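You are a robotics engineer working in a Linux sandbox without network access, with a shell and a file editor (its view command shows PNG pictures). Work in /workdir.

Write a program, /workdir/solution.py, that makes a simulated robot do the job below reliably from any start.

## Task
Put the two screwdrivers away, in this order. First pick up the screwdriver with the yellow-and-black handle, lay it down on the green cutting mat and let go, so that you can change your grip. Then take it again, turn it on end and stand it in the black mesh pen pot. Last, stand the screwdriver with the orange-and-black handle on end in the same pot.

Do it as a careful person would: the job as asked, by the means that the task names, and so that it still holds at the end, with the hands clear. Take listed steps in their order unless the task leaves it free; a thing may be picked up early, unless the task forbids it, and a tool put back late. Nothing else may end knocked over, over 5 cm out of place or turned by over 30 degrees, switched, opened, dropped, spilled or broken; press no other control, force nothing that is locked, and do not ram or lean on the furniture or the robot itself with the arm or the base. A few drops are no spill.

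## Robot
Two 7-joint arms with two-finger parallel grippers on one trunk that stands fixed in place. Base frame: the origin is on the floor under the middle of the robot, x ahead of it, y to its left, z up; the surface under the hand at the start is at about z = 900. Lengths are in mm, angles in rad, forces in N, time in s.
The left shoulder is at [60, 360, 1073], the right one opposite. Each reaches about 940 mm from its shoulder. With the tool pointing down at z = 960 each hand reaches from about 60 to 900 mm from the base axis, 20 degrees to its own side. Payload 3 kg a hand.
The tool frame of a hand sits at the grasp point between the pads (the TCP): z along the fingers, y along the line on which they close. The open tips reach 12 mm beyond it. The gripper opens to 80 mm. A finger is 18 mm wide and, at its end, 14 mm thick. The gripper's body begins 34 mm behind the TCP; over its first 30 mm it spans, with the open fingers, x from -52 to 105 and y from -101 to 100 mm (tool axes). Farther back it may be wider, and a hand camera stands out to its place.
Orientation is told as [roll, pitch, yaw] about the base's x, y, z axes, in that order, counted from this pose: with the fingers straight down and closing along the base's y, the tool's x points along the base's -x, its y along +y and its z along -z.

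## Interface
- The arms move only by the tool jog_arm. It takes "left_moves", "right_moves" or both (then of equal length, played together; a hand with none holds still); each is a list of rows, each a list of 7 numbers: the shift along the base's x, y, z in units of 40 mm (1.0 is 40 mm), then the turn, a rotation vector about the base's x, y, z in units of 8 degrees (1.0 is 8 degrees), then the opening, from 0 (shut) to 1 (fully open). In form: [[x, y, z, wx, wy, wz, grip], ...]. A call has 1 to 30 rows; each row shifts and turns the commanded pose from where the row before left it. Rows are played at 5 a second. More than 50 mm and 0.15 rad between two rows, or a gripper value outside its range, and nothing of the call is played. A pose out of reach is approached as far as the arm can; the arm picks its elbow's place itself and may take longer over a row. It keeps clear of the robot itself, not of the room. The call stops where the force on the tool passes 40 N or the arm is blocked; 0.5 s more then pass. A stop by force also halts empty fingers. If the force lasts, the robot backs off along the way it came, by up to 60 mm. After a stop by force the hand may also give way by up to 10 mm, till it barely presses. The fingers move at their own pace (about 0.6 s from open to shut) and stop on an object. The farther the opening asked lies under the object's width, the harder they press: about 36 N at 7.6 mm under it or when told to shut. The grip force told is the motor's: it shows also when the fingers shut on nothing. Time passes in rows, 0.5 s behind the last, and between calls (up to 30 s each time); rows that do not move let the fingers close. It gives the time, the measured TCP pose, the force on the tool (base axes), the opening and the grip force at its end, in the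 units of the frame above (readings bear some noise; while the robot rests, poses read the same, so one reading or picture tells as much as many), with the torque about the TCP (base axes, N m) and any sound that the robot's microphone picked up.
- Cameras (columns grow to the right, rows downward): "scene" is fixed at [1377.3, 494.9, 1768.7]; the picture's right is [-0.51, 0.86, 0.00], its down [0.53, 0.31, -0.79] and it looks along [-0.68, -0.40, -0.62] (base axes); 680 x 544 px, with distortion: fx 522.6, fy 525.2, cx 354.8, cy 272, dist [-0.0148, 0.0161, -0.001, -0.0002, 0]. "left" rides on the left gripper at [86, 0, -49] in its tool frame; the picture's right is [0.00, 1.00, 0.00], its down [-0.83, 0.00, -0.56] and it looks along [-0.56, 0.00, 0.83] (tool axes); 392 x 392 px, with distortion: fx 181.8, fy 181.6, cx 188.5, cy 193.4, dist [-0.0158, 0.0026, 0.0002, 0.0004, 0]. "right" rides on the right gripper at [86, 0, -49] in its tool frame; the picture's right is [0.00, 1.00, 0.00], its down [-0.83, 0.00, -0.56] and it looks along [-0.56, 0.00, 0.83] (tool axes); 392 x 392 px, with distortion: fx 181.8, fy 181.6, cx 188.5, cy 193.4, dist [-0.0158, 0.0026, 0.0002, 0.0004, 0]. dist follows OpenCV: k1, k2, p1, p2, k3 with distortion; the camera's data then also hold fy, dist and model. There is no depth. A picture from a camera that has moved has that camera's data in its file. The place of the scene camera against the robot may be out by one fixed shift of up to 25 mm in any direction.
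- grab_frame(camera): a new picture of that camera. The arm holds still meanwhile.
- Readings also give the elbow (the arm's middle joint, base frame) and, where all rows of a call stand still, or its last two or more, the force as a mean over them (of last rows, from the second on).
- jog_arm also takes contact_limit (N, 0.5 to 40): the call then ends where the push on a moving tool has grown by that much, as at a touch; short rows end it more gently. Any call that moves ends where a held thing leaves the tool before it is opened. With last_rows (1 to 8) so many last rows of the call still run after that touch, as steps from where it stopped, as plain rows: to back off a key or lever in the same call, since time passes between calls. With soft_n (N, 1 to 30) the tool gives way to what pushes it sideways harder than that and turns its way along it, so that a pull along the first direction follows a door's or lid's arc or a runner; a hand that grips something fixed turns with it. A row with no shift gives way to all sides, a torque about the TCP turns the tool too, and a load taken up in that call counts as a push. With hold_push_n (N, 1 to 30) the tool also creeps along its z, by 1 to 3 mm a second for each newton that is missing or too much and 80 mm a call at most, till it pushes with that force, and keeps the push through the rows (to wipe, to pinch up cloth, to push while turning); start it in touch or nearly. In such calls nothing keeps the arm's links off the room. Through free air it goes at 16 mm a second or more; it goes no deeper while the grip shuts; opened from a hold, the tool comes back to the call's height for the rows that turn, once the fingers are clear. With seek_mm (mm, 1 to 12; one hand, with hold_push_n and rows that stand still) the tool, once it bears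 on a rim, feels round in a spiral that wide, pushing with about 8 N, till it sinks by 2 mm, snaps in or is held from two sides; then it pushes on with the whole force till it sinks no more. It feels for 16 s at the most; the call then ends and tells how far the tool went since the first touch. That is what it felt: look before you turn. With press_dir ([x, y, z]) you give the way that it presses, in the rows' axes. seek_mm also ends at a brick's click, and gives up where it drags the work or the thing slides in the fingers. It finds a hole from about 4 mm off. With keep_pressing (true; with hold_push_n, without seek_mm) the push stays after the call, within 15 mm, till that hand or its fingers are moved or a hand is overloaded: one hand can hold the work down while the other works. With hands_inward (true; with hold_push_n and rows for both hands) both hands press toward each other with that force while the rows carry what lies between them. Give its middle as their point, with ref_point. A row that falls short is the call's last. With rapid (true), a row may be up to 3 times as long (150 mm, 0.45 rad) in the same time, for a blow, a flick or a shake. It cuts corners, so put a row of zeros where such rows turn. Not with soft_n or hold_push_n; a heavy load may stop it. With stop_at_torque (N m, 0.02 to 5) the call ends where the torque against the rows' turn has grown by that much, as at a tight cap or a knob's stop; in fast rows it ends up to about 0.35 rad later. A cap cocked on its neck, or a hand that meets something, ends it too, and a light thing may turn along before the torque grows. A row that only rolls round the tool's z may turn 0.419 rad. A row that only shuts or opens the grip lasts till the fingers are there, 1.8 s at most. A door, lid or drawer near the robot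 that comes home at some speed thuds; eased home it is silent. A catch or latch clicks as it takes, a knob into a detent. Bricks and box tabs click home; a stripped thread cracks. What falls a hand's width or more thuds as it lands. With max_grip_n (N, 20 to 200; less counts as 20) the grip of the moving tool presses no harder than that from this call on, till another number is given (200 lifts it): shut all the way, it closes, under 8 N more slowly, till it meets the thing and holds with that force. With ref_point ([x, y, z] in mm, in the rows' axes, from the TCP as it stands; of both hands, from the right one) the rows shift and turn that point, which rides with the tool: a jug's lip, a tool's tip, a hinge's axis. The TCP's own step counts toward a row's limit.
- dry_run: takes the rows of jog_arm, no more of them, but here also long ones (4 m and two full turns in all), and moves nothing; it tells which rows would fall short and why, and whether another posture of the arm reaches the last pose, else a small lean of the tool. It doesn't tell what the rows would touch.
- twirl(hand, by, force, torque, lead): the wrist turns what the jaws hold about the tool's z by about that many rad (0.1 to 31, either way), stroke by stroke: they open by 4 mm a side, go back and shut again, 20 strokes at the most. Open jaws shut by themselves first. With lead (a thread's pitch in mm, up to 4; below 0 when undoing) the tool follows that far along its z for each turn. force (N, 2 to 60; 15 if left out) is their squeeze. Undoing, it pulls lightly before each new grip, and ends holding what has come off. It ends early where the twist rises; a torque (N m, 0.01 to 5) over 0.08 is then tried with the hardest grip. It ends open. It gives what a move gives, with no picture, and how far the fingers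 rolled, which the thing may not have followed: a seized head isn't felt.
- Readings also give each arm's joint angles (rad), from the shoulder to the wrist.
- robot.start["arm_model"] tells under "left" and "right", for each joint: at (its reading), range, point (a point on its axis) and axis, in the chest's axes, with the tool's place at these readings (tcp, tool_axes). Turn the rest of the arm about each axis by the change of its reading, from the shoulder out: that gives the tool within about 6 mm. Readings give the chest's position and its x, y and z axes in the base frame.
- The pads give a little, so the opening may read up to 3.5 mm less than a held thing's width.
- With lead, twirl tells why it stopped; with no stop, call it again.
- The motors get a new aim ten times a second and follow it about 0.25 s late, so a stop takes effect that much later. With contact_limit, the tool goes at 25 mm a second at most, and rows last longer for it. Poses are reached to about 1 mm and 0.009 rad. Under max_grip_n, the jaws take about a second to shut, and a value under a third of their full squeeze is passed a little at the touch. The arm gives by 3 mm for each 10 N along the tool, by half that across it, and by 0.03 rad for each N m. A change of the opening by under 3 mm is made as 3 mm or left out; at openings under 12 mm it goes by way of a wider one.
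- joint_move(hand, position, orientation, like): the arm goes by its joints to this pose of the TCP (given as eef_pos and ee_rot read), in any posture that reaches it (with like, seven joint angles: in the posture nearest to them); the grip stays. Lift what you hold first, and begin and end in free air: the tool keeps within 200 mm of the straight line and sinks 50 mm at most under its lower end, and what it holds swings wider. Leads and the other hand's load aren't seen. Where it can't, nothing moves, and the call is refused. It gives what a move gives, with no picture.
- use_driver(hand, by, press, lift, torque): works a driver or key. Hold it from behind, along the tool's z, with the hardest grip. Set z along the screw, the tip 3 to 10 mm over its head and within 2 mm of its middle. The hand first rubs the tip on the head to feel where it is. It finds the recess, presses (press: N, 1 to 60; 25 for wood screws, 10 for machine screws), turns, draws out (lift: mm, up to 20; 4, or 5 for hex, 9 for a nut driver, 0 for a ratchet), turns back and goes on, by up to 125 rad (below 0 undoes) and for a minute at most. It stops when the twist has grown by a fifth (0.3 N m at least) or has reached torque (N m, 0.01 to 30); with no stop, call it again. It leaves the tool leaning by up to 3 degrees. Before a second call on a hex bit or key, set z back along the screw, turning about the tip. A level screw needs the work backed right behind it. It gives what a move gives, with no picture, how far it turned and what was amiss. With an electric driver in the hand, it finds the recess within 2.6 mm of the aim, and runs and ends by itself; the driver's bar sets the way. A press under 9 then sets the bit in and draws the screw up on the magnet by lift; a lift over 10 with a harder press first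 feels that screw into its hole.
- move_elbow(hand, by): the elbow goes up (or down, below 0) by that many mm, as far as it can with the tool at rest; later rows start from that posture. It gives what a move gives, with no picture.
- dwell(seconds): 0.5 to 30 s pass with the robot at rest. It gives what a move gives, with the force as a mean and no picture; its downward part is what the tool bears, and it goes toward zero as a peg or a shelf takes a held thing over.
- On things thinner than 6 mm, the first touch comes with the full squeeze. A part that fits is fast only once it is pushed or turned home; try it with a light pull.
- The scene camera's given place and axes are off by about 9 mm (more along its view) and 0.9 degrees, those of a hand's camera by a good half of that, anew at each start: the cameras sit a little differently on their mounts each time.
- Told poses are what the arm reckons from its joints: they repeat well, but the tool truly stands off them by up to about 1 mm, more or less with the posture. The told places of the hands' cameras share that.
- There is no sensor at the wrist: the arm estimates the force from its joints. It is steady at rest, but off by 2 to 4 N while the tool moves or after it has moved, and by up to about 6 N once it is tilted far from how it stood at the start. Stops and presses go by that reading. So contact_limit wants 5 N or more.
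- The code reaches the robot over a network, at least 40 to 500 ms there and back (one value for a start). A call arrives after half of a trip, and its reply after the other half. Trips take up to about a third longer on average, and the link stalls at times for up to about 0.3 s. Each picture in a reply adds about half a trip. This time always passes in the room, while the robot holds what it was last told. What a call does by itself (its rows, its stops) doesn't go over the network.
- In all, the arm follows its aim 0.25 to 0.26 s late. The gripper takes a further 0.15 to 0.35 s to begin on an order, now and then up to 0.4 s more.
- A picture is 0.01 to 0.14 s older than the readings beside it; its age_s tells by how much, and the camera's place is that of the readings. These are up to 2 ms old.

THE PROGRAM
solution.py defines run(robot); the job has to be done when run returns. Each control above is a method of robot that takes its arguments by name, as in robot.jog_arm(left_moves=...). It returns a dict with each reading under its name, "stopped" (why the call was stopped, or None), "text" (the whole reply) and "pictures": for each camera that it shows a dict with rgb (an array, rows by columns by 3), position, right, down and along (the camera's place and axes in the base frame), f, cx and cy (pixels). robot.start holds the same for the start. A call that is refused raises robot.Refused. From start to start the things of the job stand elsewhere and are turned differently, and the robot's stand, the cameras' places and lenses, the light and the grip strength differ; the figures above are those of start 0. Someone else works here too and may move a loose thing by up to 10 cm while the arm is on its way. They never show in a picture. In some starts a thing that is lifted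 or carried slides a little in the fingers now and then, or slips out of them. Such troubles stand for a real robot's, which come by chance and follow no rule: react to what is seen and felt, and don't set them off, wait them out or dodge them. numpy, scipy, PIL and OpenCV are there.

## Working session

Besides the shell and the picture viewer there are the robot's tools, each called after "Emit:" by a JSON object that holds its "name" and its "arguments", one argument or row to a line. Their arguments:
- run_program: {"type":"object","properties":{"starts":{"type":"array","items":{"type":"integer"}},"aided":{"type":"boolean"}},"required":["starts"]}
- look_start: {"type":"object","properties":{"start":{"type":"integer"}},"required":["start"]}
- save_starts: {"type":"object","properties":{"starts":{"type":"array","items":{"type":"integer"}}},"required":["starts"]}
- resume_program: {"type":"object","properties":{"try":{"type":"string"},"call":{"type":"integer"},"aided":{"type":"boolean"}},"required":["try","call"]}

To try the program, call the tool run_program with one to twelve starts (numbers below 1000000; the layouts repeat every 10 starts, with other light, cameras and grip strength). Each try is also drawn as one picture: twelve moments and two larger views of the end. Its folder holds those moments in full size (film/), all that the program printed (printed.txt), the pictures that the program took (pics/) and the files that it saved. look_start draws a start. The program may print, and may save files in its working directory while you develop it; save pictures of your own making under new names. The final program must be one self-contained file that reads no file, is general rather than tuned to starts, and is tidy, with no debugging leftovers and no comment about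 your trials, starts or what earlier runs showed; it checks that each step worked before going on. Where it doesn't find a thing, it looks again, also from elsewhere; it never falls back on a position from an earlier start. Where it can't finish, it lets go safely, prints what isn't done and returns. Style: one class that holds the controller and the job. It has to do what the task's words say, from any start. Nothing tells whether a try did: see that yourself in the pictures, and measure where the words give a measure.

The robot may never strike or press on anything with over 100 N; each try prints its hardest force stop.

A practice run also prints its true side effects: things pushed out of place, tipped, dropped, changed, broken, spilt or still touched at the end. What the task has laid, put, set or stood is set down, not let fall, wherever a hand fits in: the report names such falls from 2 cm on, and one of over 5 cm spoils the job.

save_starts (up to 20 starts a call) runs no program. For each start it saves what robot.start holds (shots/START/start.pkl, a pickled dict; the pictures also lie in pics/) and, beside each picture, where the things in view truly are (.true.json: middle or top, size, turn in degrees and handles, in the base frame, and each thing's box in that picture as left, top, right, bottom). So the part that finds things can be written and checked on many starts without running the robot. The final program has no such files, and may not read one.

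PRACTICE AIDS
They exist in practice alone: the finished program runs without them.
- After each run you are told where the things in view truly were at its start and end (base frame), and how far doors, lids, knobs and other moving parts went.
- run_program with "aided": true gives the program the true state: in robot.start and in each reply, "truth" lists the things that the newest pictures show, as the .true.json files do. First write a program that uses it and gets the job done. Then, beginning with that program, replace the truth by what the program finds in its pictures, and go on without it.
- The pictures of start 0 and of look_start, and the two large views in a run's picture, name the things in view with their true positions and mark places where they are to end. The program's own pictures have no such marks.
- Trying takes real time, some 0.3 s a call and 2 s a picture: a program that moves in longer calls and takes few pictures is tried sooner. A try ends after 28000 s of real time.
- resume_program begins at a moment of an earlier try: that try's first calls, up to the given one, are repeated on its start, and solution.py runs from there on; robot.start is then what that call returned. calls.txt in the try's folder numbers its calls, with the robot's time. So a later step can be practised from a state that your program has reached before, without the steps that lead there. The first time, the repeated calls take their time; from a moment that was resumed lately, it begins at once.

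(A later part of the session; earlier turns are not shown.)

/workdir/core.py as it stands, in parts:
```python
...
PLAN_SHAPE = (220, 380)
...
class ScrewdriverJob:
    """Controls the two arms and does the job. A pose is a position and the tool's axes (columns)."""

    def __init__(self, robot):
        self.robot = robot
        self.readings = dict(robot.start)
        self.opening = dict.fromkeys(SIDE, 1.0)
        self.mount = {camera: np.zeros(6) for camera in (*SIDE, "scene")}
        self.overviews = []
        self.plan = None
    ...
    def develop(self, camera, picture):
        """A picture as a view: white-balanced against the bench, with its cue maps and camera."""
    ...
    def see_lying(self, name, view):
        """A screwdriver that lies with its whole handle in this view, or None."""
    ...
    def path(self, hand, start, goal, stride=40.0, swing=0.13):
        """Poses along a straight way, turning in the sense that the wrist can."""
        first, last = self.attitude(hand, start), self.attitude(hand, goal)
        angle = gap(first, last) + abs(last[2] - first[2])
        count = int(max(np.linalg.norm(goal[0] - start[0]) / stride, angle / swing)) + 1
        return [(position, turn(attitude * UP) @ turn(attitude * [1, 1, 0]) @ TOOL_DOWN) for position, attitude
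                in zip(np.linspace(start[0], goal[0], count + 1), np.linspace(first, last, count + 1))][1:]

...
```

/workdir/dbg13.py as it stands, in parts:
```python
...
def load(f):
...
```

```bash
cd /workdir && cat > chk_mat.py <<'E'
import sys,glob,json,os,re,numpy as np,cv2
from types import SimpleNamespace
from PIL import Image
import core
from core import *
MAT={0:(848,198),1:(898,148),2:(848,298),3:(848,248),4:(798,198),5:(848,198),6:(948,198),7:(848,248),8:(848,148),9:(848,198)}
tiles=[]
for d in sorted(glob.glob(sys.argv[1]),key=lambda d:int(d.split('start')[1])):
    s=int(d.split('start')[1]); mx,my=MAT[s%10]
    job=ScrewdriverJob(SimpleNamespace(start={})); job.plan=SimpleNamespace(mat=np.zeros(PLAN_SHAPE,np.uint8))
    got=None
    for f in sorted(glob.glob(d+'/pics/*_left.png')):
        p=json.load(open(f[:-4]+'.json')); p['rgb']=np.array(Image.open(f).convert('RGB'))
        if not 1100<p['position'][2]<1200 or p['along'][2]>-0.7: continue
        v=job.develop('left',p); fit=job.see_lying('yellow',v)
        if not fit: continue
        ends=fit.butt+np.array([[0],[214.]])*fit.way
        m=min((304-abs(ends[:,0]-mx)).min(),(450-abs(ends[:,1]-my)).min())
        if m>0: got=(f,fit,m,p['rgb']); break
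    if got:
        print(s,os.path.basename(got[0]),np.round(got[1].butt),np.round(got[1].way,2),'ends inside mat by',round(got[2]))
        im=got[3][:330].copy(); cv2.putText(im,str(s),(5,25),0,0.8,(255,0,0),2); tiles.append(cv2.resize(im,(300,252)))
    else: print(s,'NONE')
while len(tiles)%4: tiles.append(np.zeros_like(tiles[0]))
Image.fromarray(np.vstack([np.hstack(tiles[i:i+4]) for i in range(0,len(tiles),4)])).save('view/mat.png')
E
python3 chk_mat.py 'runs/014_*'
```

```text
100 054_left.png [589. 628. 916.] [-0.01 -1.    0.  ] ends inside mat by 20
101 077_left.png [636. 573. 916.] [-0.02 -1.    0.  ] ends inside mat by 25
102 074_left.png [568. 458. 916.] [0.01 1.   0.  ] ends inside mat by 24
103 055_left.png [673. 472. 916.] [-0.49  0.87  0.  ] ends inside mat by 24
104 068_left.png [530. 369. 916.] [-0.  1.  0.] ends inside mat by 36
105 079_left.png [586. 585. 916.] [-0.03 -1.    0.  ] ends inside mat by 35
106 057_left.png [673. 396. 916.] [0.02 1.   0.  ] ends inside mat by 29
107 056_left.png [578. 441. 916.] [-0.02  1.    0.  ] ends inside mat by 31
108 052_left.png [570. 333. 916.] [0. 1. 0.] ends inside mat by 26
109 074_left.png [576. 564. 916.] [-0. -1.  0.] ends inside mat by 31
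```

View /workdir/view/mat.png

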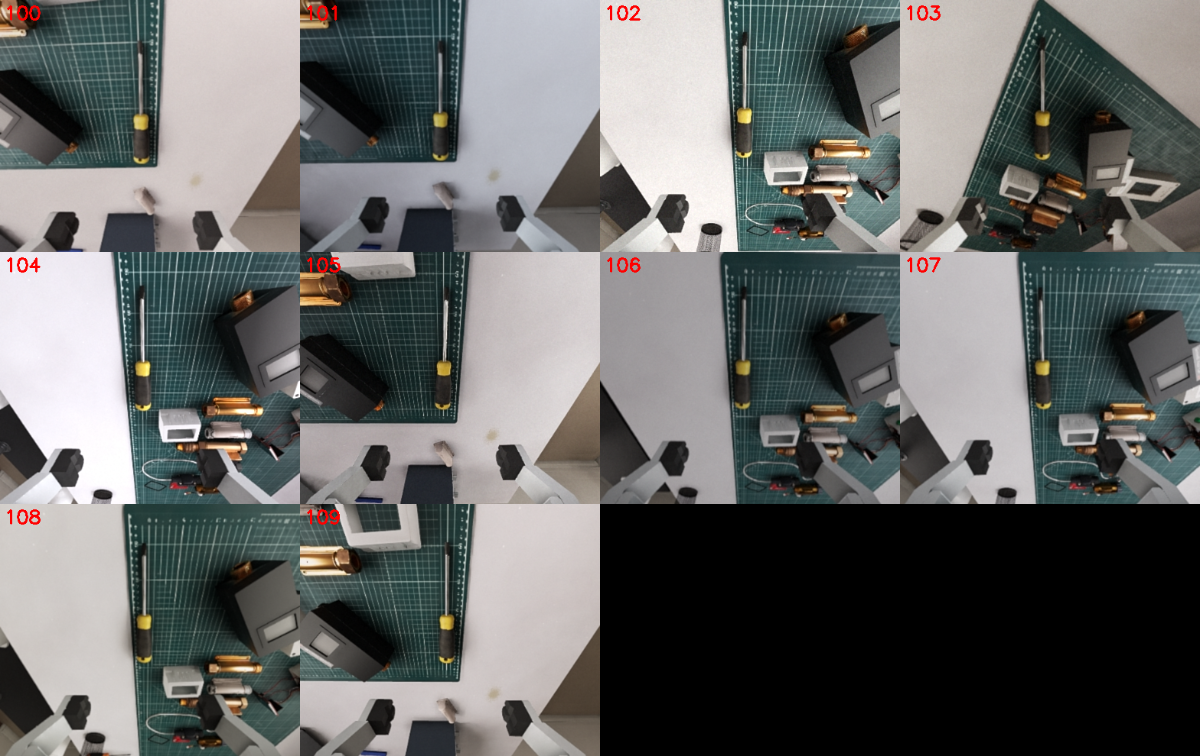

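Emit:
{"name": "run_program", "arguments": {
  "starts": [210,321,432,543,654,765,876,987,1098,1209]
}}

```text
start 210: the program ran to its end; ended at 416 s after 227 calls; force stops 0; side effects: none; picture: runs/015_start210/film.png
truly, at the start (base frame, mm): flat screwdriver middle [475.0, 257.0, 915.0], turned -100.0 degrees; cutting mat middle [848.0, 198.0, 901.0], turned -90.0 degrees; pen pot middle [391.0, -111.0, 949.0], turned 29.0 degrees; cross screwdriver middle [431.0, -395.0, 915.0], turned -82.0 degrees; brass check valve middle [705.0, 250.0, 925.0], turned 96.0 degrees; printed meter cover middle [665.0, 323.0, 928.0], turned 2.0 degrees; programmer lid middle [649.0, -400.0, 959.0], turned to -0.0 degrees (shut 0.0, open 105.0); flash button middle [577.0, -443.0, 943.0], slid to -0.0 (shut 0.0, open 2.0); white probe lead middle [694.0, 86.0, 905.0]; flow meter middle [788.0, 216.0, 932.0], turned 62.0 degrees; brass union nut middle [725.0, 368.0, 926.0], turned to -0.0 degrees (shut 0.0, open 360.0); grey printed turbine body middle [731.0, 42.0, 921.0], turned 97.0 degrees; board programmer middle [635.0, -400.0, 927.0], turned -90.0 degrees; white printed meter body middle [793.0, 294.0, 921.0], turned 44.0 degrees; hand pump plunger middle [666.0, -560.0, 1022.0], slid to -0.0 (shut 0.0, open 35.0)
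truly, at the end (base frame, mm): flat screwdriver middle [380.0, -91.0, 1010.0], turned 156.0 degrees; cutting mat middle [848.0, 198.0, 901.0], turned -90.0 degrees; pen pot middle [390.0, -110.0, 949.0], turned 29.0 degrees; cross screwdriver middle [400.0, -129.0, 1006.0], turned -58.0 degrees; hand pump plunger middle [666.0, -560.0, 1022.0], slid to -0.0 (shut 0.0, open 35.0); red vent tap middle [622.0, -642.0, 953.0], turned to 90.0 degrees (shut 0.0, open 90.0); programmer lid middle [649.0, -400.0, 959.0], turned to -0.0 degrees (shut 0.0, open 105.0); air proof tester middle [630.0, -600.0, 942.0], turned -90.0 degrees; brass port plug middle [666.0, -634.0, 960.0], turned -90.0 degrees; board programmer middle [635.0, -400.0, 927.0], turned -90.0 degrees
truly, parts that move: programmer lid turns from 0 (shut) to 105 (open) degrees: -0 at the start, -0 to -0 on the way, -0 at the end; flash button slides from 0 (shut) to 2 (open) mm: -0 at the start, -0 to -0 on the way, -0 at the end; brass union nut turns from 0 (shut) to 360 (open) degrees: -0 at the start, -0 to -0 on the way, -0 at the end; hand pump plunger slides from 0 (shut) to 35 (open) mm: -0 at the start, -0 to -0 on the way, -0 at the end; red vent tap turns from 0 (shut) to 90 (open) degrees: 90 at the start, 90 to 90 on the way, 90 at the end; logger rocker switch turns from -11 (shut) to 11 (open) degrees: -11 at the start, -11 to -11 on the way, -11 at the end
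Setback: the yellow screwdriver slipped out of the fingers.
Setback: the yellow screwdriver slipped out of the fingers.
Setback: the yellow screwdriver slipped out of the fingers.
Both screwdrivers stand in the pot.

start 321: the program ran to its end; ended at 440 s after 253 calls; force stops 0; side effects: none; picture: runs/015_start321/film.png
truly, at the start (base frame, mm): flat screwdriver middle [513.0, 292.0, 915.0], turned 87.0 degrees; cutting mat middle [898.0, 148.0, 901.0], turned -90.0 degrees; pen pot middle [365.0, 93.0, 949.0], turned -14.0 degrees; cross screwdriver middle [452.0, -112.0, 915.0], turned 100.0 degrees; display lens middle [678.0, -88.0, 904.0], turned 145.0 degrees; printed meter cover middle [715.0, 273.0, 928.0], turned 2.0 degrees
truly, at the end (base frame, mm): flat screwdriver middle [346.0, 105.0, 1010.0], turned -166.0 degrees; cutting mat middle [898.0, 148.0, 901.0], turned -90.0 degrees; pen pot middle [365.0, 93.0, 949.0], turned -14.0 degrees; cross screwdriver middle [376.0, 76.0, 1006.0], turned -62.0 degrees; hand pump plunger middle [716.0, -610.0, 1022.0], slid to -0.0 (shut 0.0, open 35.0); programmer lid middle [700.0, -450.0, 959.0], turned to -0.0 degrees (shut 0.0, open 105.0)
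truly, parts that move: flash button slides from 0 (shut) to 2 (open) mm: -0 at the start, -0 to -0 on the way, -0 at the end; hand pump plunger slides from 0 (shut) to 35 (open) mm: -0 at the start, -0 to -0 on the way, -0 at the end; programmer lid turns from 0 (shut) to 105 (open) degrees: -0 at the start, -0 to -0 on the way, -0 at the end; brass union nut turns from 0 (shut) to 360 (open) degrees: -0 at the start, -0 to -0 on the way, -0 at the end; logger rocker switch turns from -11 (shut) to 11 (open) degrees: -11 at the start, -11 to -11 on the way, -11 at the end; spare drawer slides from 0 (shut) to 105 (open) mm: 0 at the start, 0 to 0 on the way, 0 at the end; filters drawer slides from 0 (shut) to 105 (open) mm: 0 at the start, 0 to 0 on the way, 0 at the end
Setback: the yellow screwdriver slipped out of the fingers.
Setback: the yellow screwdriver slipped out of the fingers.
Setback: the yellow screwdriver slipped out of the fingers.
Setback: the yellow screwdriver slipped out of the fingers.
Setback: the yellow screwdriver slipped out of the fingers.
Both screwdrivers stand in the pot.

start 432: the program ran to its end; ended at 433 s after 226 calls; force stops 0; side effects: none; picture: runs/015_start432/film.png
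truly, at the start (base frame, mm): flat screwdriver middle [400.0, 239.0, 915.0], turned 3.0 degrees; cutting mat middle [848.0, 298.0, 901.0], turned -90.0 degrees; pen pot middle [448.0, 80.0, 949.0], turned 42.0 degrees; cross screwdriver middle [286.0, -266.0, 915.0], turned 98.0 degrees; programmer lid middle [649.0, -300.0, 959.0], turned to -0.0 degrees (shut 0.0, open 105.0); flash button middle [577.0, -343.0, 943.0], slid to -0.0 (shut 0.0, open 2.0); board programmer middle [635.0, -300.0, 927.0], turned -90.0 degrees; hand pump plunger middle [666.0, -460.0, 1022.0], slid to -0.0 (shut 0.0, open 35.0); printed meter cover middle [665.0, 423.0, 928.0], turned 2.0 degrees; brass check valve middle [705.0, 350.0, 925.0], turned 96.0 degrees; display lens middle [628.0, 62.0, 904.0], turned 145.0 degrees; four-pin plug middle [767.0, 1.0, 905.0], turned 20.0 degrees; brass union nut middle [725.0, 468.0, 926.0], turned to -0.0 degrees (shut 0.0, open 360.0); circuit board middle [794.0, -321.0, 905.0], turned -91.0 degrees; flow meter middle [788.0, 316.0, 932.0], turned 62.0 degrees; circuit board middle [721.0, 75.0, 906.0], turned 0.0 degrees
truly, at the end (base frame, mm): flat screwdriver middle [441.0, 98.0, 1010.0], turned 56.0 degrees; cutting mat middle [848.0, 298.0, 901.0], turned -90.0 degrees; pen pot middle [448.0, 81.0, 949.0], turned 42.0 degrees; cross screwdriver middle [399.0, 53.0, 915.0], turned 137.0 degrees; hand pump plunger middle [666.0, -460.0, 1022.0], slid to -0.0 (shut 0.0, open 35.0); red vent tap middle [622.0, -542.0, 953.0], turned to 90.0 degrees (shut 0.0, open 90.0); brass port plug middle [666.0, -534.0, 960.0], turned -90.0 degrees; air proof tester middle [630.0, -500.0, 942.0], turned -90.0 degrees; printed meter cover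 middle [665.0, 423.0, 928.0], turned 2.0 degrees; programmer lid middle [649.0, -300.0, 959.0], turned to -0.0 degrees (shut 0.0, open 105.0)
truly, parts that move: programmer lid turns from 0 (shut) to 105 (open) degrees: -0 at the start, -0 to -0 on the way, -0 at the end; flash button slides from 0 (shut) to 2 (open) mm: -0 at the start, -0 to -0 on the way, -0 at the end; hand pump plunger slides from 0 (shut) to 35 (open) mm: -0 at the start, -0 to -0 on the way, -0 at the end; brass union nut turns from 0 (shut) to 360 (open) degrees: -0 at the start, -0 to -0 on the way, -0 at the end; red vent tap turns from 0 (shut) to 90 (open) degrees: 90 at the start, 90 to 90 on the way, 90 at the end; meter power button slides from 0 (shut) to 1 (open) mm: -0 at the start, -0 to -0 on the way, -0 at the end; logger rocker switch turns from -11 (shut) to 11 (open) degrees: -11 at the start, -11 to -11 on the way, -11 at the end; back nuts drawer slides from 0 (shut) to 105 (open) mm: 0 at the start, 0 to 0 on the way, 0 at the end
Setback: the yellow screwdriver slipped out of the fingers.
Setback: the orange screwdriver slipped out of the fingers.
Setback: there is no room for the hand at the orange screwdriver.
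Setback: there is no room for the hand at the orange screwdriver.
Setback: there is no room for the hand at the orange screwdriver.
Setback: there is no room for the hand at the orange screwdriver.
Setback: there is no room for the hand at the orange screwdriver.
Setback: there is no room for the hand at the orange screwdriver.
Not done: stand the orange screwdriver in the pot.

start 543: the program ran to its end; ended at 338 s after 190 calls; force stops 0; side effects: none; picture: runs/015_start543/film.png
truly, at the start (base frame, mm): flat screwdriver middle [379.0, 337.0, 915.0], turned -113.0 degrees; cutting mat middle [848.0, 248.0, 901.0], turned -90.0 degrees; pen pot middle [472.0, 27.0, 949.0], turned 5.0 degrees; cross screwdriver middle [454.0, -306.0, 915.0], turned -121.0 degrees; printed meter cover middle [665.0, 373.0, 928.0], turned 2.0 degrees; brass check valve middle [705.0, 300.0, 925.0], turned 96.0 degrees; white probe lead middle [694.0, 136.0, 905.0]; brass union nut middle [725.0, 418.0, 926.0], turned to -0.0 degrees (shut 0.0, open 360.0); flow meter middle [788.0, 266.0, 932.0], turned 62.0 degrees; grey printed turbine body middle [731.0, 92.0, 921.0], turned 97.0 degrees; programmer lid middle [649.0, -350.0, 959.0], turned to -0.0 degrees (shut 0.0, open 105.0); white printed meter body middle [793.0, 344.0, 921.0], turned 44.0 degrees; flanged brass meter body middle [777.0, 418.0, 921.0], turned 45.0 degrees; flash button middle [577.0, -393.0, 943.0], slid to -0.0 (shut 0.0, open 2.0); display lens middle [628.0, 12.0, 904.0], turned 145.0 degrees; board programmer middle [635.0, -350.0, 927.0], turned -90.0 degrees
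truly, at the end (base frame, mm): flat screwdriver middle [457.0, 46.0, 1010.0], turned 113.0 degrees; cutting mat middle [848.0, 248.0, 901.0], turned -90.0 degrees; pen pot middle [472.0, 27.0, 949.0], turned 5.0 degrees; cross screwdriver middle [486.0, 9.0, 1006.0], turned -61.0 degrees; hand pump plunger middle [666.0, -510.0, 1022.0], slid to -0.0 (shut 0.0, open 35.0); flash button middle [577.0, -393.0, 943.0], slid to -0.0 (shut 0.0, open 2.0); red vent tap middle [622.0, -592.0, 953.0], turned to 90.0 degrees (shut 0.0, open 90.0); brass port plug middle [666.0, -584.0, 960.0], turned -90.0 degrees; air proof tester middle [630.0, -550.0, 942.0], turned -90.0 degrees; programmer lid middle [649.0, -350.0, 959.0], turned to -0.0 degrees (shut 0.0, open 105.0); board programmer middle [635.0, -350.0, 927.0], turned -90.0 degrees; printed meter cover middle [665.0, 373.0, 928.0], turned 2.0 degrees
truly, parts that move: brass union nut turns from 0 (shut) to 360 (open) degrees: -0 at the start, -0 to -0 on the way, -0 at the end; programmer lid turns from 0 (shut) to 105 (open) degrees: -0 at the start, -0 to -0 on the way, -0 at the end; flash button slides from 0 (shut) to 2 (open) mm: -0 at the start, -0 to -0 on the way, -0 at the end; hand pump plunger slides from 0 (shut) to 35 (open) mm: -0 at the start, -0 to -0 on the way, -0 at the end; red vent tap turns from 0 (shut) to 90 (open) degrees: 90 at the start, 90 to 90 on the way, 90 at the end; logger rocker switch turns from -11 (shut) to 11 (open) degrees: -11 at the start, -11 to -11 on the way, -11 at the end; back nuts drawer slides from 0 (shut) to 105 (open) mm: 0 at the start, 0 to 0 on the way, 0 at the end; spacers drawer slides from 0 (shut) to 105 (open) mm: 0 at the start, 0 to 0 on the way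, 0 at the end
Setback: the yellow screwdriver slipped out of the fingers.
Setback: the yellow screwdriver slipped out of the fingers.
Both screwdrivers stand in the pot.

start 654: the program ran to its end; ended at 219 s after 144 calls; force stops 0; side effects: none; picture: runs/015_start654/film.png
truly, at the start (base frame, mm): flat screwdriver middle [433.0, 226.0, 915.0], turned 83.0 degrees; cutting mat middle [798.0, 198.0, 901.0], turned -90.0 degrees; pen pot middle [355.0, -115.0, 949.0], turned 101.0 degrees; cross screwdriver middle [403.0, -346.0, 915.0], turned 65.0 degrees; programmer lid middle [599.0, -400.0, 959.0], turned to -0.0 degrees (shut 0.0, open 105.0); hand pump plunger middle [616.0, -560.0, 1022.0], slid to -0.0 (shut 0.0, open 35.0); flash button middle [527.0, -443.0, 943.0], slid to -0.0 (shut 0.0, open 2.0); board programmer middle [585.0, -400.0, 927.0], turned -90.0 degrees; brass check valve middle [655.0, 250.0, 925.0], turned 96.0 degrees; printed meter cover middle [615.0, 323.0, 928.0], turned 2.0 degrees
truly, at the end (base frame, mm): flat screwdriver middle [348.0, -97.0, 1010.0], turned 58.0 degrees; cutting mat middle [798.0, 198.0, 901.0], turned -90.0 degrees; pen pot middle [355.0, -115.0, 949.0], turned 101.0 degrees; cross screwdriver middle [363.0, -131.0, 1005.0], turned -64.0 degrees; hand pump plunger middle [616.0, -560.0, 1022.0], slid to -0.0 (shut 0.0, open 35.0); flash button middle [527.0, -443.0, 943.0], slid to -0.0 (shut 0.0, open 2.0); programmer lid middle [599.0, -400.0, 959.0], turned to -0.0 degrees (shut 0.0, open 105.0); red vent tap middle [572.0, -642.0, 953.0], turned to 90.0 degrees (shut 0.0, open 90.0); brass port plug middle [616.0, -634.0, 960.0], turned -90.0 degrees; air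 proof tester middle [580.0, -600.0, 942.0], turned -90.0 degrees; board programmer middle [585.0, -400.0, 927.0], turned -90.0 degrees; printed meter cover middle [615.0, 323.0, 928.0], turned 2.0 degrees
truly, parts that move: programmer lid turns from 0 (shut) to 105 (open) degrees: -0 at the start, -0 to -0 on the way, -0 at the end; hand pump plunger slides from 0 (shut) to 35 (open) mm: -0 at the start, -0 to -0 on the way, -0 at the end; flash button slides from 0 (shut) to 2 (open) mm: -0 at the start, -0 to -0 on the way, -0 at the end; red vent tap turns from 0 (shut) to 90 (open) degrees: 90 at the start, 90 to 90 on the way, 90 at the end; brass union nut turns from 0 (shut) to 360 (open) degrees: -0 at the start, -0 to -0 on the way, -0 at the end; logger rocker switch turns from -11 (shut) to 11 (open) degrees: -11 at the start, -11 to -11 on the way, -11 at the end; bench scale tare button slides from 0 (shut) to 2 (open) mm: -0 at the start, -0 to -0 on the way, -0 at the end
Both screwdrivers stand in the pot.

start 765: the program ran to its end; ended at 214 s after 127 calls; force stops 0; side effects: none; picture: runs/015_start765/film.png
truly, at the start (base frame, mm): flat screwdriver middle [333.0, 316.0, 915.0], turned -65.0 degrees; cutting mat middle [848.0, 198.0, 901.0], turned -90.0 degrees; pen pot middle [475.0, -101.0, 949.0], turned -113.0 degrees; cross screwdriver middle [355.0, -312.0, 915.0], turned 109.0 degrees; programmer lid middle [650.0, -400.0, 959.0], turned to -0.0 degrees (shut 0.0, open 105.0); flash button middle [577.0, -443.0, 943.0], slid to -0.0 (shut 0.0, open 2.0); board programmer middle [635.0, -400.0, 927.0], turned -90.0 degrees; printed meter cover middle [665.0, 323.0, 928.0], turned 2.0 degrees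; hand pump plunger middle [666.0, -560.0, 1022.0], slid to -0.0 (shut 0.0, open 35.0); brass check valve middle [705.0, 250.0, 925.0], turned 96.0 degrees; display lens middle [628.0, -38.0, 904.0], turned 145.0 degrees; brass union nut middle [725.0, 369.0, 926.0], turned to -0.0 degrees (shut 0.0, open 360.0); four-pin plug middle [767.0, -98.0, 905.0], turned 20.0 degrees; flow meter middle [788.0, 217.0, 932.0], turned 62.0 degrees; white probe lead middle [694.0, 86.0, 905.0]; circuit board middle [721.0, -25.0, 906.0], turned 0.0 degrees
truly, at the end (base frame, mm): flat screwdriver middle [461.0, -80.0, 1010.0], turned 107.0 degrees; cutting mat middle [848.0, 198.0, 901.0], turned -90.0 degrees; pen pot middle [475.0, -101.0, 949.0], turned -113.0 degrees; cross screwdriver middle [488.0, -118.0, 1006.0], turned -60.0 degrees; hand pump plunger middle [666.0, -560.0, 1022.0], slid to -0.0 (shut 0.0, open 35.0); red vent tap middle [622.0, -642.0, 953.0], turned to 90.0 degrees (shut 0.0, open 90.0); programmer lid middle [650.0, -400.0, 959.0], turned to -0.0 degrees (shut 0.0, open 105.0); air proof tester middle [630.0, -600.0, 942.0], turned -90.0 degrees; brass port plug middle [666.0, -634.0, 960.0], turned -90.0 degrees; board programmer middle [635.0, -400.0, 927.0], turned -90.0 degrees
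truly, parts that move: programmer lid turns from 0 (shut) to 105 (open) degrees: -0 at the start, -0 to -0 on the way, -0 at the end; flash button slides from 0 (shut) to 2 (open) mm: -0 at the start, -0 to -0 on the way, -0 at the end; hand pump plunger slides from 0 (shut) to 35 (open) mm: -0 at the start, -0 to -0 on the way, -0 at the end; brass union nut turns from 0 (shut) to 360 (open) degrees: -0 at the start, -0 to -0 on the way, -0 at the end; red vent tap turns from 0 (shut) to 90 (open) degrees: 90 at the start, 90 to 90 on the way, 90 at the end; meter power button slides from 0 (shut) to 1 (open) mm: -0 at the start, -0 to -0 on the way, -0 at the end; ribbed union nut turns from 0 (shut) to 360 (open) degrees: 0 at the start, 0 to 0 on the way, 0 at the end; green power button slides from 0 (shut) to 2 (open) mm: -0 at the start, -0 to -0 on the way, -0 at the end
Both screwdrivers stand in the pot.

start 876: the program ran to its end; ended at 201 s after 113 calls; force stops 0; side effects: none; picture: runs/015_start876/film.png
truly, at the start (base frame, mm): flat screwdriver middle [531.0, 289.0, 915.0], turned -80.0 degrees; cutting mat middle [948.0, 198.0, 901.0], turned -90.0 degrees; pen pot middle [438.0, -86.0, 949.0], turned -29.0 degrees; cross screwdriver middle [432.0, -343.0, 915.0], turned -35.0 degrees; printed meter cover middle [765.0, 323.0, 928.0], turned 2.0 degrees; display lens middle [728.0, -38.0, 904.0], turned 145.0 degrees; brass check valve middle [805.0, 250.0, 925.0], turned 96.0 degrees; programmer lid middle [749.0, -400.0, 959.0], turned to -0.0 degrees (shut 0.0, open 105.0); brass union nut middle [825.0, 368.0, 926.0], turned to -0.0 degrees (shut 0.0, open 360.0); flash button middle [677.0, -443.0, 943.0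], slid to -0.0 (shut 0.0, open 2.0); board programmer middle [735.0, -400.0, 927.0], turned -90.0 degrees; flow meter middle [888.0, 216.0, 932.0], turned 62.0 degrees; white probe lead middle [794.0, 86.0, 905.0]; circuit board middle [821.0, -25.0, 906.0], turned 0.0 degrees; white printed meter body middle [893.0, 294.0, 921.0], turned 44.0 degrees
truly, at the end (base frame, mm): flat screwdriver middle [431.0, -69.0, 1010.0], turned 56.0 degrees; cutting mat middle [948.0, 198.0, 901.0], turned -90.0 degrees; pen pot middle [438.0, -86.0, 949.0], turned -29.0 degrees; cross screwdriver middle [447.0, -104.0, 1005.0], turned -64.0 degrees
truly, parts that move: programmer lid turns from 0 (shut) to 105 (open) degrees: -0 at the start, -0 to -0 on the way, -0 at the end; brass union nut turns from 0 (shut) to 360 (open) degrees: -0 at the start, -0 to -0 on the way, -0 at the end; flash button slides from 0 (shut) to 2 (open) mm: -0 at the start, -0 to -0 on the way, -0 at the end; hand pump plunger slides from 0 (shut) to 35 (open) mm: -0 at the start, -0 to -0 on the way, -0 at the end; logger rocker switch turns from -11 (shut) to 11 (open) degrees: -11 at the start, -11 to -11 on the way, -11 at the end; back nuts drawer slides from 0 (shut) to 105 (open) mm: 0 at the start, 0 to 0 on the way, 0 at the end; spacers drawer slides from 0 (shut) to 105 (open) mm: 0 at the start, 0 to 0 on the way, 0 at the end; red vent tap turns from 0 (shut) to 90 (open) degrees: 90 at the start, 90 to 90 on the way, 90 at the end
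Both screwdrivers stand in the pot.

start 987: the program ran to its end; ended at 258 s after 157 calls; force stops 0; side effects: none; picture: runs/015_start987/film.png
truly, at the start (base frame, mm): flat screwdriver middle [314.0, 171.0, 915.0], turned 58.0 degrees; cutting mat middle [848.0, 248.0, 901.0], turned -90.0 degrees; pen pot middle [424.0, -36.0, 949.0], turned -122.0 degrees; cross screwdriver middle [423.0, -399.0, 915.0], turned -168.0 degrees; printed meter cover middle [665.0, 373.0, 928.0], turned 2.0 degrees; brass check valve middle [705.0, 300.0, 925.0], turned 96.0 degrees; brass union nut middle [725.0, 419.0, 926.0], turned to -0.0 degrees (shut 0.0, open 360.0); flow meter middle [788.0, 267.0, 932.0], turned 62.0 degrees; white printed meter body middle [793.0, 344.0, 921.0], turned 44.0 degrees; white probe lead middle [694.0, 136.0, 905.0]; flanged brass meter body middle [777.0, 418.0, 921.0], turned 45.0 degrees; grey printed turbine body middle [731.0, 93.0, 921.0], turned 97.0 degrees; logger rocker switch middle [799.0, 484.0, 930.0], turned to -11.0 degrees (shut -11.0, open 11.0); grey sensor manifold middle [839.0, 177.0, 918.0], turned -2.0 degrees; brass pressure sensor middle [820.0, 152.0, 915.0], turned -2.0 degrees; programmer lid middle [650.0, -350.0, 959.0], turned to -0.0 degrees (shut 0.0, open 105.0)
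truly, at the end (base frame, mm): flat screwdriver middle [415.0, -18.0, 1010.0], turned 73.0 degrees; cutting mat middle [848.0, 248.0, 901.0], turned -90.0 degrees; pen pot middle [424.0, -36.0, 949.0], turned -122.0 degrees; cross screwdriver middle [432.0, -52.0, 1005.0], turned -56.0 degrees; hand pump plunger middle [666.0, -510.0, 1022.0], slid to -0.0 (shut 0.0, open 35.0); flash button middle [577.0, -393.0, 943.0], slid to -0.0 (shut 0.0, open 2.0); red vent tap middle [622.0, -592.0, 953.0], turned to 90.0 degrees (shut 0.0, open 90.0); brass port plug middle [666.0, -584.0, 960.0], turned -90.0 degrees; air proof tester middle [630.0, -550.0, 942.0], turned -90.0 degrees; programmer lid middle [650.0, -350.0, 959.0], turned to -0.0 degrees (shut 0.0, open 105.0); board programmer middle [635.0, -350.0, 927.0], turned -90.0 degrees; printed meter cover middle [665.0, 373.0, 928.0], turned 2.0 degrees
truly, parts that move: brass union nut turns from 0 (shut) to 360 (open) degrees: -0 at the start, -0 to -0 on the way, -0 at the end; logger rocker switch turns from -11 (shut) to 11 (open) degrees: -11 at the start, -11 to -11 on the way, -11 at the end; programmer lid turns from 0 (shut) to 105 (open) degrees: -0 at the start, -0 to -0 on the way, -0 at the end; hand pump plunger slides from 0 (shut) to 35 (open) mm: -0 at the start, -0 to -0 on the way, -0 at the end; flash button slides from 0 (shut) to 2 (open) mm: -0 at the start, -0 to -0 on the way, -0 at the end; red vent tap turns from 0 (shut) to 90 (open) degrees: 90 at the start, 90 to 90 on the way, 90 at the end; back nuts drawer slides from 0 (shut) to 105 (open) mm: 0 at the start, 0 to 0 on the way, 0 at the end
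Setback: the yellow screwdriver slipped out of the fingers.
Setback: the yellow screwdriver slipped out of the fingers.
Both screwdrivers stand in the pot.

start 1098: the program ran to its end; ended at 286 s after 151 calls; force stops 0; side effects: none; picture: runs/015_start1098/film.png
truly, at the start (base frame, mm): flat screwdriver middle [302.0, 202.0, 915.0], turned 96.0 degrees; cutting mat middle [848.0, 148.0, 901.0], turned -90.0 degrees; pen pot middle [371.0, -73.0, 949.0], turned -94.0 degrees; cross screwdriver middle [403.0, -234.0, 915.0], turned 0.0 degrees; printed meter cover middle [665.0, 273.0, 928.0], turned 2.0 degrees; display lens middle [628.0, -88.0, 904.0], turned 145.0 degrees; brass check valve middle [705.0, 200.0, 925.0], turned 96.0 degrees; brass union nut middle [725.0, 319.0, 926.0], turned to -0.0 degrees (shut 0.0, open 360.0); flanged brass meter body middle [777.0, 318.0, 921.0], turned 45.0 degrees; white printed meter body middle [793.0, 244.0, 921.0], turned 44.0 degrees; flow meter middle [788.0, 167.0, 932.0], turned 62.0 degrees; logger rocker switch middle [799.0, 384.0, 930.0], turned to -11.0 degrees (shut -11.0, open 11.0); circuit board middle [721.0, -75.0, 906.0], turned 0.0 degrees; pressure logger middle [771.0, 464.0, 937.0], turned -80.0 degrees; grey printed turbine body middle [731.0, -7.0, 921.0], turned 97.0 degrees; white probe lead middle [694.0, 36.0, 905.0]
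truly, at the end (base frame, mm): flat screwdriver middle [364.0, -56.0, 1010.0], turned 65.0 degrees; cutting mat middle [848.0, 148.0, 901.0], turned -90.0 degrees; pen pot middle [371.0, -73.0, 949.0], turned -94.0 degrees; cross screwdriver middle [382.0, -89.0, 1005.0], turned -61.0 degrees; hand pump plunger middle [666.0, -610.0, 1022.0], slid to -0.0 (shut 0.0, open 35.0); programmer lid middle [650.0, -450.0, 959.0], turned to -0.0 degrees (shut 0.0, open 105.0); board programmer middle [635.0, -450.0, 927.0], turned -90.0 degrees; red vent tap middle [622.0, -692.0, 953.0], turned to 90.0 degrees (shut 0.0, open 90.0); air proof tester middle [630.0, -650.0, 942.0], turned -90.0 degrees; failed resin print middle [577.0, 714.0, 917.0], turned -65.0 degrees; brass port plug middle [666.0, -684.0, 960.0], turned -90.0 degrees
truly, parts that move: brass union nut turns from 0 (shut) to 360 (open) degrees: -0 at the start, -0 to -0 on the way, -0 at the end; logger rocker switch turns from -11 (shut) to 11 (open) degrees: -11 at the start, -11 to -11 on the way, -11 at the end; flash button slides from 0 (shut) to 2 (open) mm: -0 at the start, -0 to -0 on the way, -0 at the end; hand pump plunger slides from 0 (shut) to 35 (open) mm: -0 at the start, -0 to -0 on the way, -0 at the end; programmer lid turns from 0 (shut) to 105 (open) degrees: -0 at the start, -0 to -0 on the way, -0 at the end; red vent tap turns from 0 (shut) to 90 (open) degrees: 90 at the start, 90 to 90 on the way, 90 at the end; meter power button slides from 0 (shut) to 1 (open) mm: -0 at the start, -0 to -0 on the way, -0 at the end; back nuts drawer slides from 0 (shut) to 105 (open) mm: 0 at the start, 0 to 0 on the way, 0 at the end
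Setback: the yellow screwdriver slipped out of the fingers.
Setback: the orange screwdriver slipped out of the fingers.
Both screwdrivers stand in the pot.

start 1209: the program ran to its end; ended at 203 s after 124 calls; force stops 0; side effects: none; picture: runs/015_start1209/film.png
truly, at the start (base frame, mm): flat screwdriver middle [437.0, 129.0, 915.0], turned -77.0 degrees; cutting mat middle [848.0, 198.0, 901.0], turned -90.0 degrees; pen pot middle [468.0, -93.0, 949.0], turned -87.0 degrees; cross screwdriver middle [419.0, -328.0, 915.0], turned 168.0 degrees; programmer lid middle [649.0, -400.0, 959.0], turned to -0.0 degrees (shut 0.0, open 105.0); printed meter cover middle [665.0, 323.0, 928.0], turned 2.0 degrees; brass check valve middle [705.0, 250.0, 925.0], turned 96.0 degrees; flash button middle [577.0, -443.0, 943.0], slid to -0.0 (shut 0.0, open 2.0); hand pump plunger middle [666.0, -560.0, 1022.0], slid to -0.0 (shut 0.0, open 35.0); board programmer middle [635.0, -400.0, 927.0], turned -90.0 degrees; flow meter middle [788.0, 216.0, 932.0], turned 62.0 degrees; brass union nut middle [725.0, 368.0, 926.0], turned to -0.0 degrees (shut 0.0, open 360.0); white printed meter body middle [793.0, 294.0, 921.0], turned 44.0 degrees; flanged brass meter body middle [777.0, 368.0, 921.0], turned 45.0 degrees; white probe lead middle [694.0, 86.0, 905.0]; grey printed turbine body middle [731.0, 42.0, 921.0], turned 97.0 degrees
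truly, at the end (base frame, mm): flat screwdriver middle [456.0, -75.0, 1010.0], turned 76.0 degrees; cutting mat middle [848.0, 198.0, 901.0], turned -90.0 degrees; pen pot middle [468.0, -93.0, 949.0], turned -87.0 degrees; cross screwdriver middle [482.0, -108.0, 1006.0], turned -60.0 degrees; flash button middle [577.0, -443.0, 943.0], slid to -0.0 (shut 0.0, open 2.0); hand pump plunger middle [666.0, -560.0, 1022.0], slid to -0.0 (shut 0.0, open 35.0); red vent tap middle [622.0, -642.0, 953.0], turned to 90.0 degrees (shut 0.0, open 90.0); programmer lid middle [649.0, -400.0, 959.0], turned to -0.0 degrees (shut 0.0, open 105.0); air proof tester middle [630.0, -600.0, 942.0], turned -90.0 degrees; brass port plug middle [666.0, -634.0, 960.0], turned -90.0 degrees; board programmer middle [635.0, -400.0, 927.0], turned -90.0 degrees
truly, parts that move: programmer lid turns from 0 (shut) to 105 (open) degrees: -0 at the start, -0 to -0 on the way, -0 at the end; flash button slides from 0 (shut) to 2 (open) mm: -0 at the start, -0 to -0 on the way, -0 at the end; hand pump plunger slides from 0 (shut) to 35 (open) mm: -0 at the start, -0 to -0 on the way, -0 at the end; brass union nut turns from 0 (shut) to 360 (open) degrees: -0 at the start, -0 to -0 on the way, -0 at the end; red vent tap turns from 0 (shut) to 90 (open) degrees: 90 at the start, 90 to 90 on the way, 90 at the end; logger rocker switch turns from -11 (shut) to 11 (open) degrees: -11 at the start, -11 to -11 on the way, -11 at the end
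Both screwdrivers stand in the pot.
```

```bash
cd /workdir && ls runs/015_start432/pics | grep png | tail -32 | tr '\n' ' '; sed -n '118,150p' runs/015_start432/calls.txt | tr '\n' ';'; python3 - <<'E'
import glob,json
from PIL import Image
fs=sorted(glob.glob('/workdir/runs/015_start432/pics/*.png'))
for f in fs[-14:]:
    print(f[-16:],json.load(open(f[:-4]+'.json'))['position'])
E
```

```text
115_left.png 116_right.png 123_right.png 126_right.png 130_right.png 143_left.png 146_left.png 150_right.png 157_left.png 161_left.png 165_left.png 168_right.png 175_left.png 180_left.png 183_left.png 187_right.png 194_left.png 198_left.png 201_left.png 205_right.png 211_left.png 216_left.png 219_left.png 222_right.png 229_left.png 234_left.png 237_left.png 240_right.png 247_left.png 251_left.png 255_left.png 258_right.png 118 198.6 s grab_frame;119 202.9 s jog_arm;120 204.0 s jog_arm;121 204.2 s grab_frame;122 209.3 s jog_arm;123 210.5 s jog_arm;124 210.7 s grab_frame;125 212.0 s jog_arm;126 217.0 s jog_arm;127 218.1 s jog_arm;128 224.6 s jog_arm;129 225.7 s jog_arm;130 225.8 s grab_frame;131 227.6 s jog_arm;132 230.7 s jog_arm;133 232.8 s jog_arm;134 233.0 s grab_frame;135 237.3 s jog_arm;136 238.4 s jog_arm;137 238.5 s grab_frame;138 243.6 s jog_arm;139 244.8 s jog_arm;140 245.0 s grab_frame;141 246.3 s jog_arm;142 251.2 s jog_arm;143 252.3 s jog_arm;144 258.4 s jog_arm;145 259.5 s jog_arm;146 259.7 s grab_frame;147 261.6 s jog_arm;148 264.7 s jog_arm;149 266.9 s jog_arm;150 267.0 s grab_frame;ics/201_left.png [510.0, 304.9, 1204.4]
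cs/205_right.png [508.3, -141.0, 1204.5]
ics/211_left.png [338.1, 115.8, 1169.2]
ics/216_left.png [471.2, 298.8, 1330.4]
ics/219_left.png [508.9, 304.8, 1204.8]
cs/222_right.png [507.4, -140.9, 1203.4]
ics/229_left.png [338.0, 114.6, 1169.7]
ics/234_left.png [470.4, 301.7, 1329.9]
ics/237_left.png [508.9, 306.5, 1203.7]
cs/240_right.png [508.5, -141.1, 1203.6]
ics/247_left.png [338.4, 114.9, 1169.1]
ics/251_left.png [471.0, 300.6, 1329.6]
ics/255_left.png [508.6, 305.7, 1204.6]
cs/258_right.png [508.5, -141.6, 1204.4]
```

```bash
cd /workdir && python3 - <<'E'
from PIL import Image
d='/workdir/runs/015_start432/pics/'
fs=['130_right.png','143_left.png','146_left.png','150_right.png','157_left.png','247_left.png']
im=Image.new('RGB',(392*3,392*2))
for i,f in enumerate(fs): im.paste(Image.open(d+f),(i%3*392,i//3*392))
im.save('view/m.png')
E
sed -n '100,118p' runs/015_start432/calls.txt | tr '\n' ';'
```

```text
100 171.2 s jog_arm;101 171.4 s grab_frame;102 172.2 s dry_run;103 174.1 s jog_arm;104 174.3 s grab_frame;105 175.3 s jog_arm;106 179.2 s jog_arm;107 179.4 s grab_frame;108 181.6 s jog_arm;109 181.9 s dry_run;110 182.3 s dry_run;111 183.6 s jog_arm;112 186.3 s jog_arm;113 189.4 s jog_arm;114 191.1 s jog_arm;115 192.0 s jog_arm;116 196.3 s jog_arm;117 198.4 s jog_arm;118 198.6 s grab_frame;
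```

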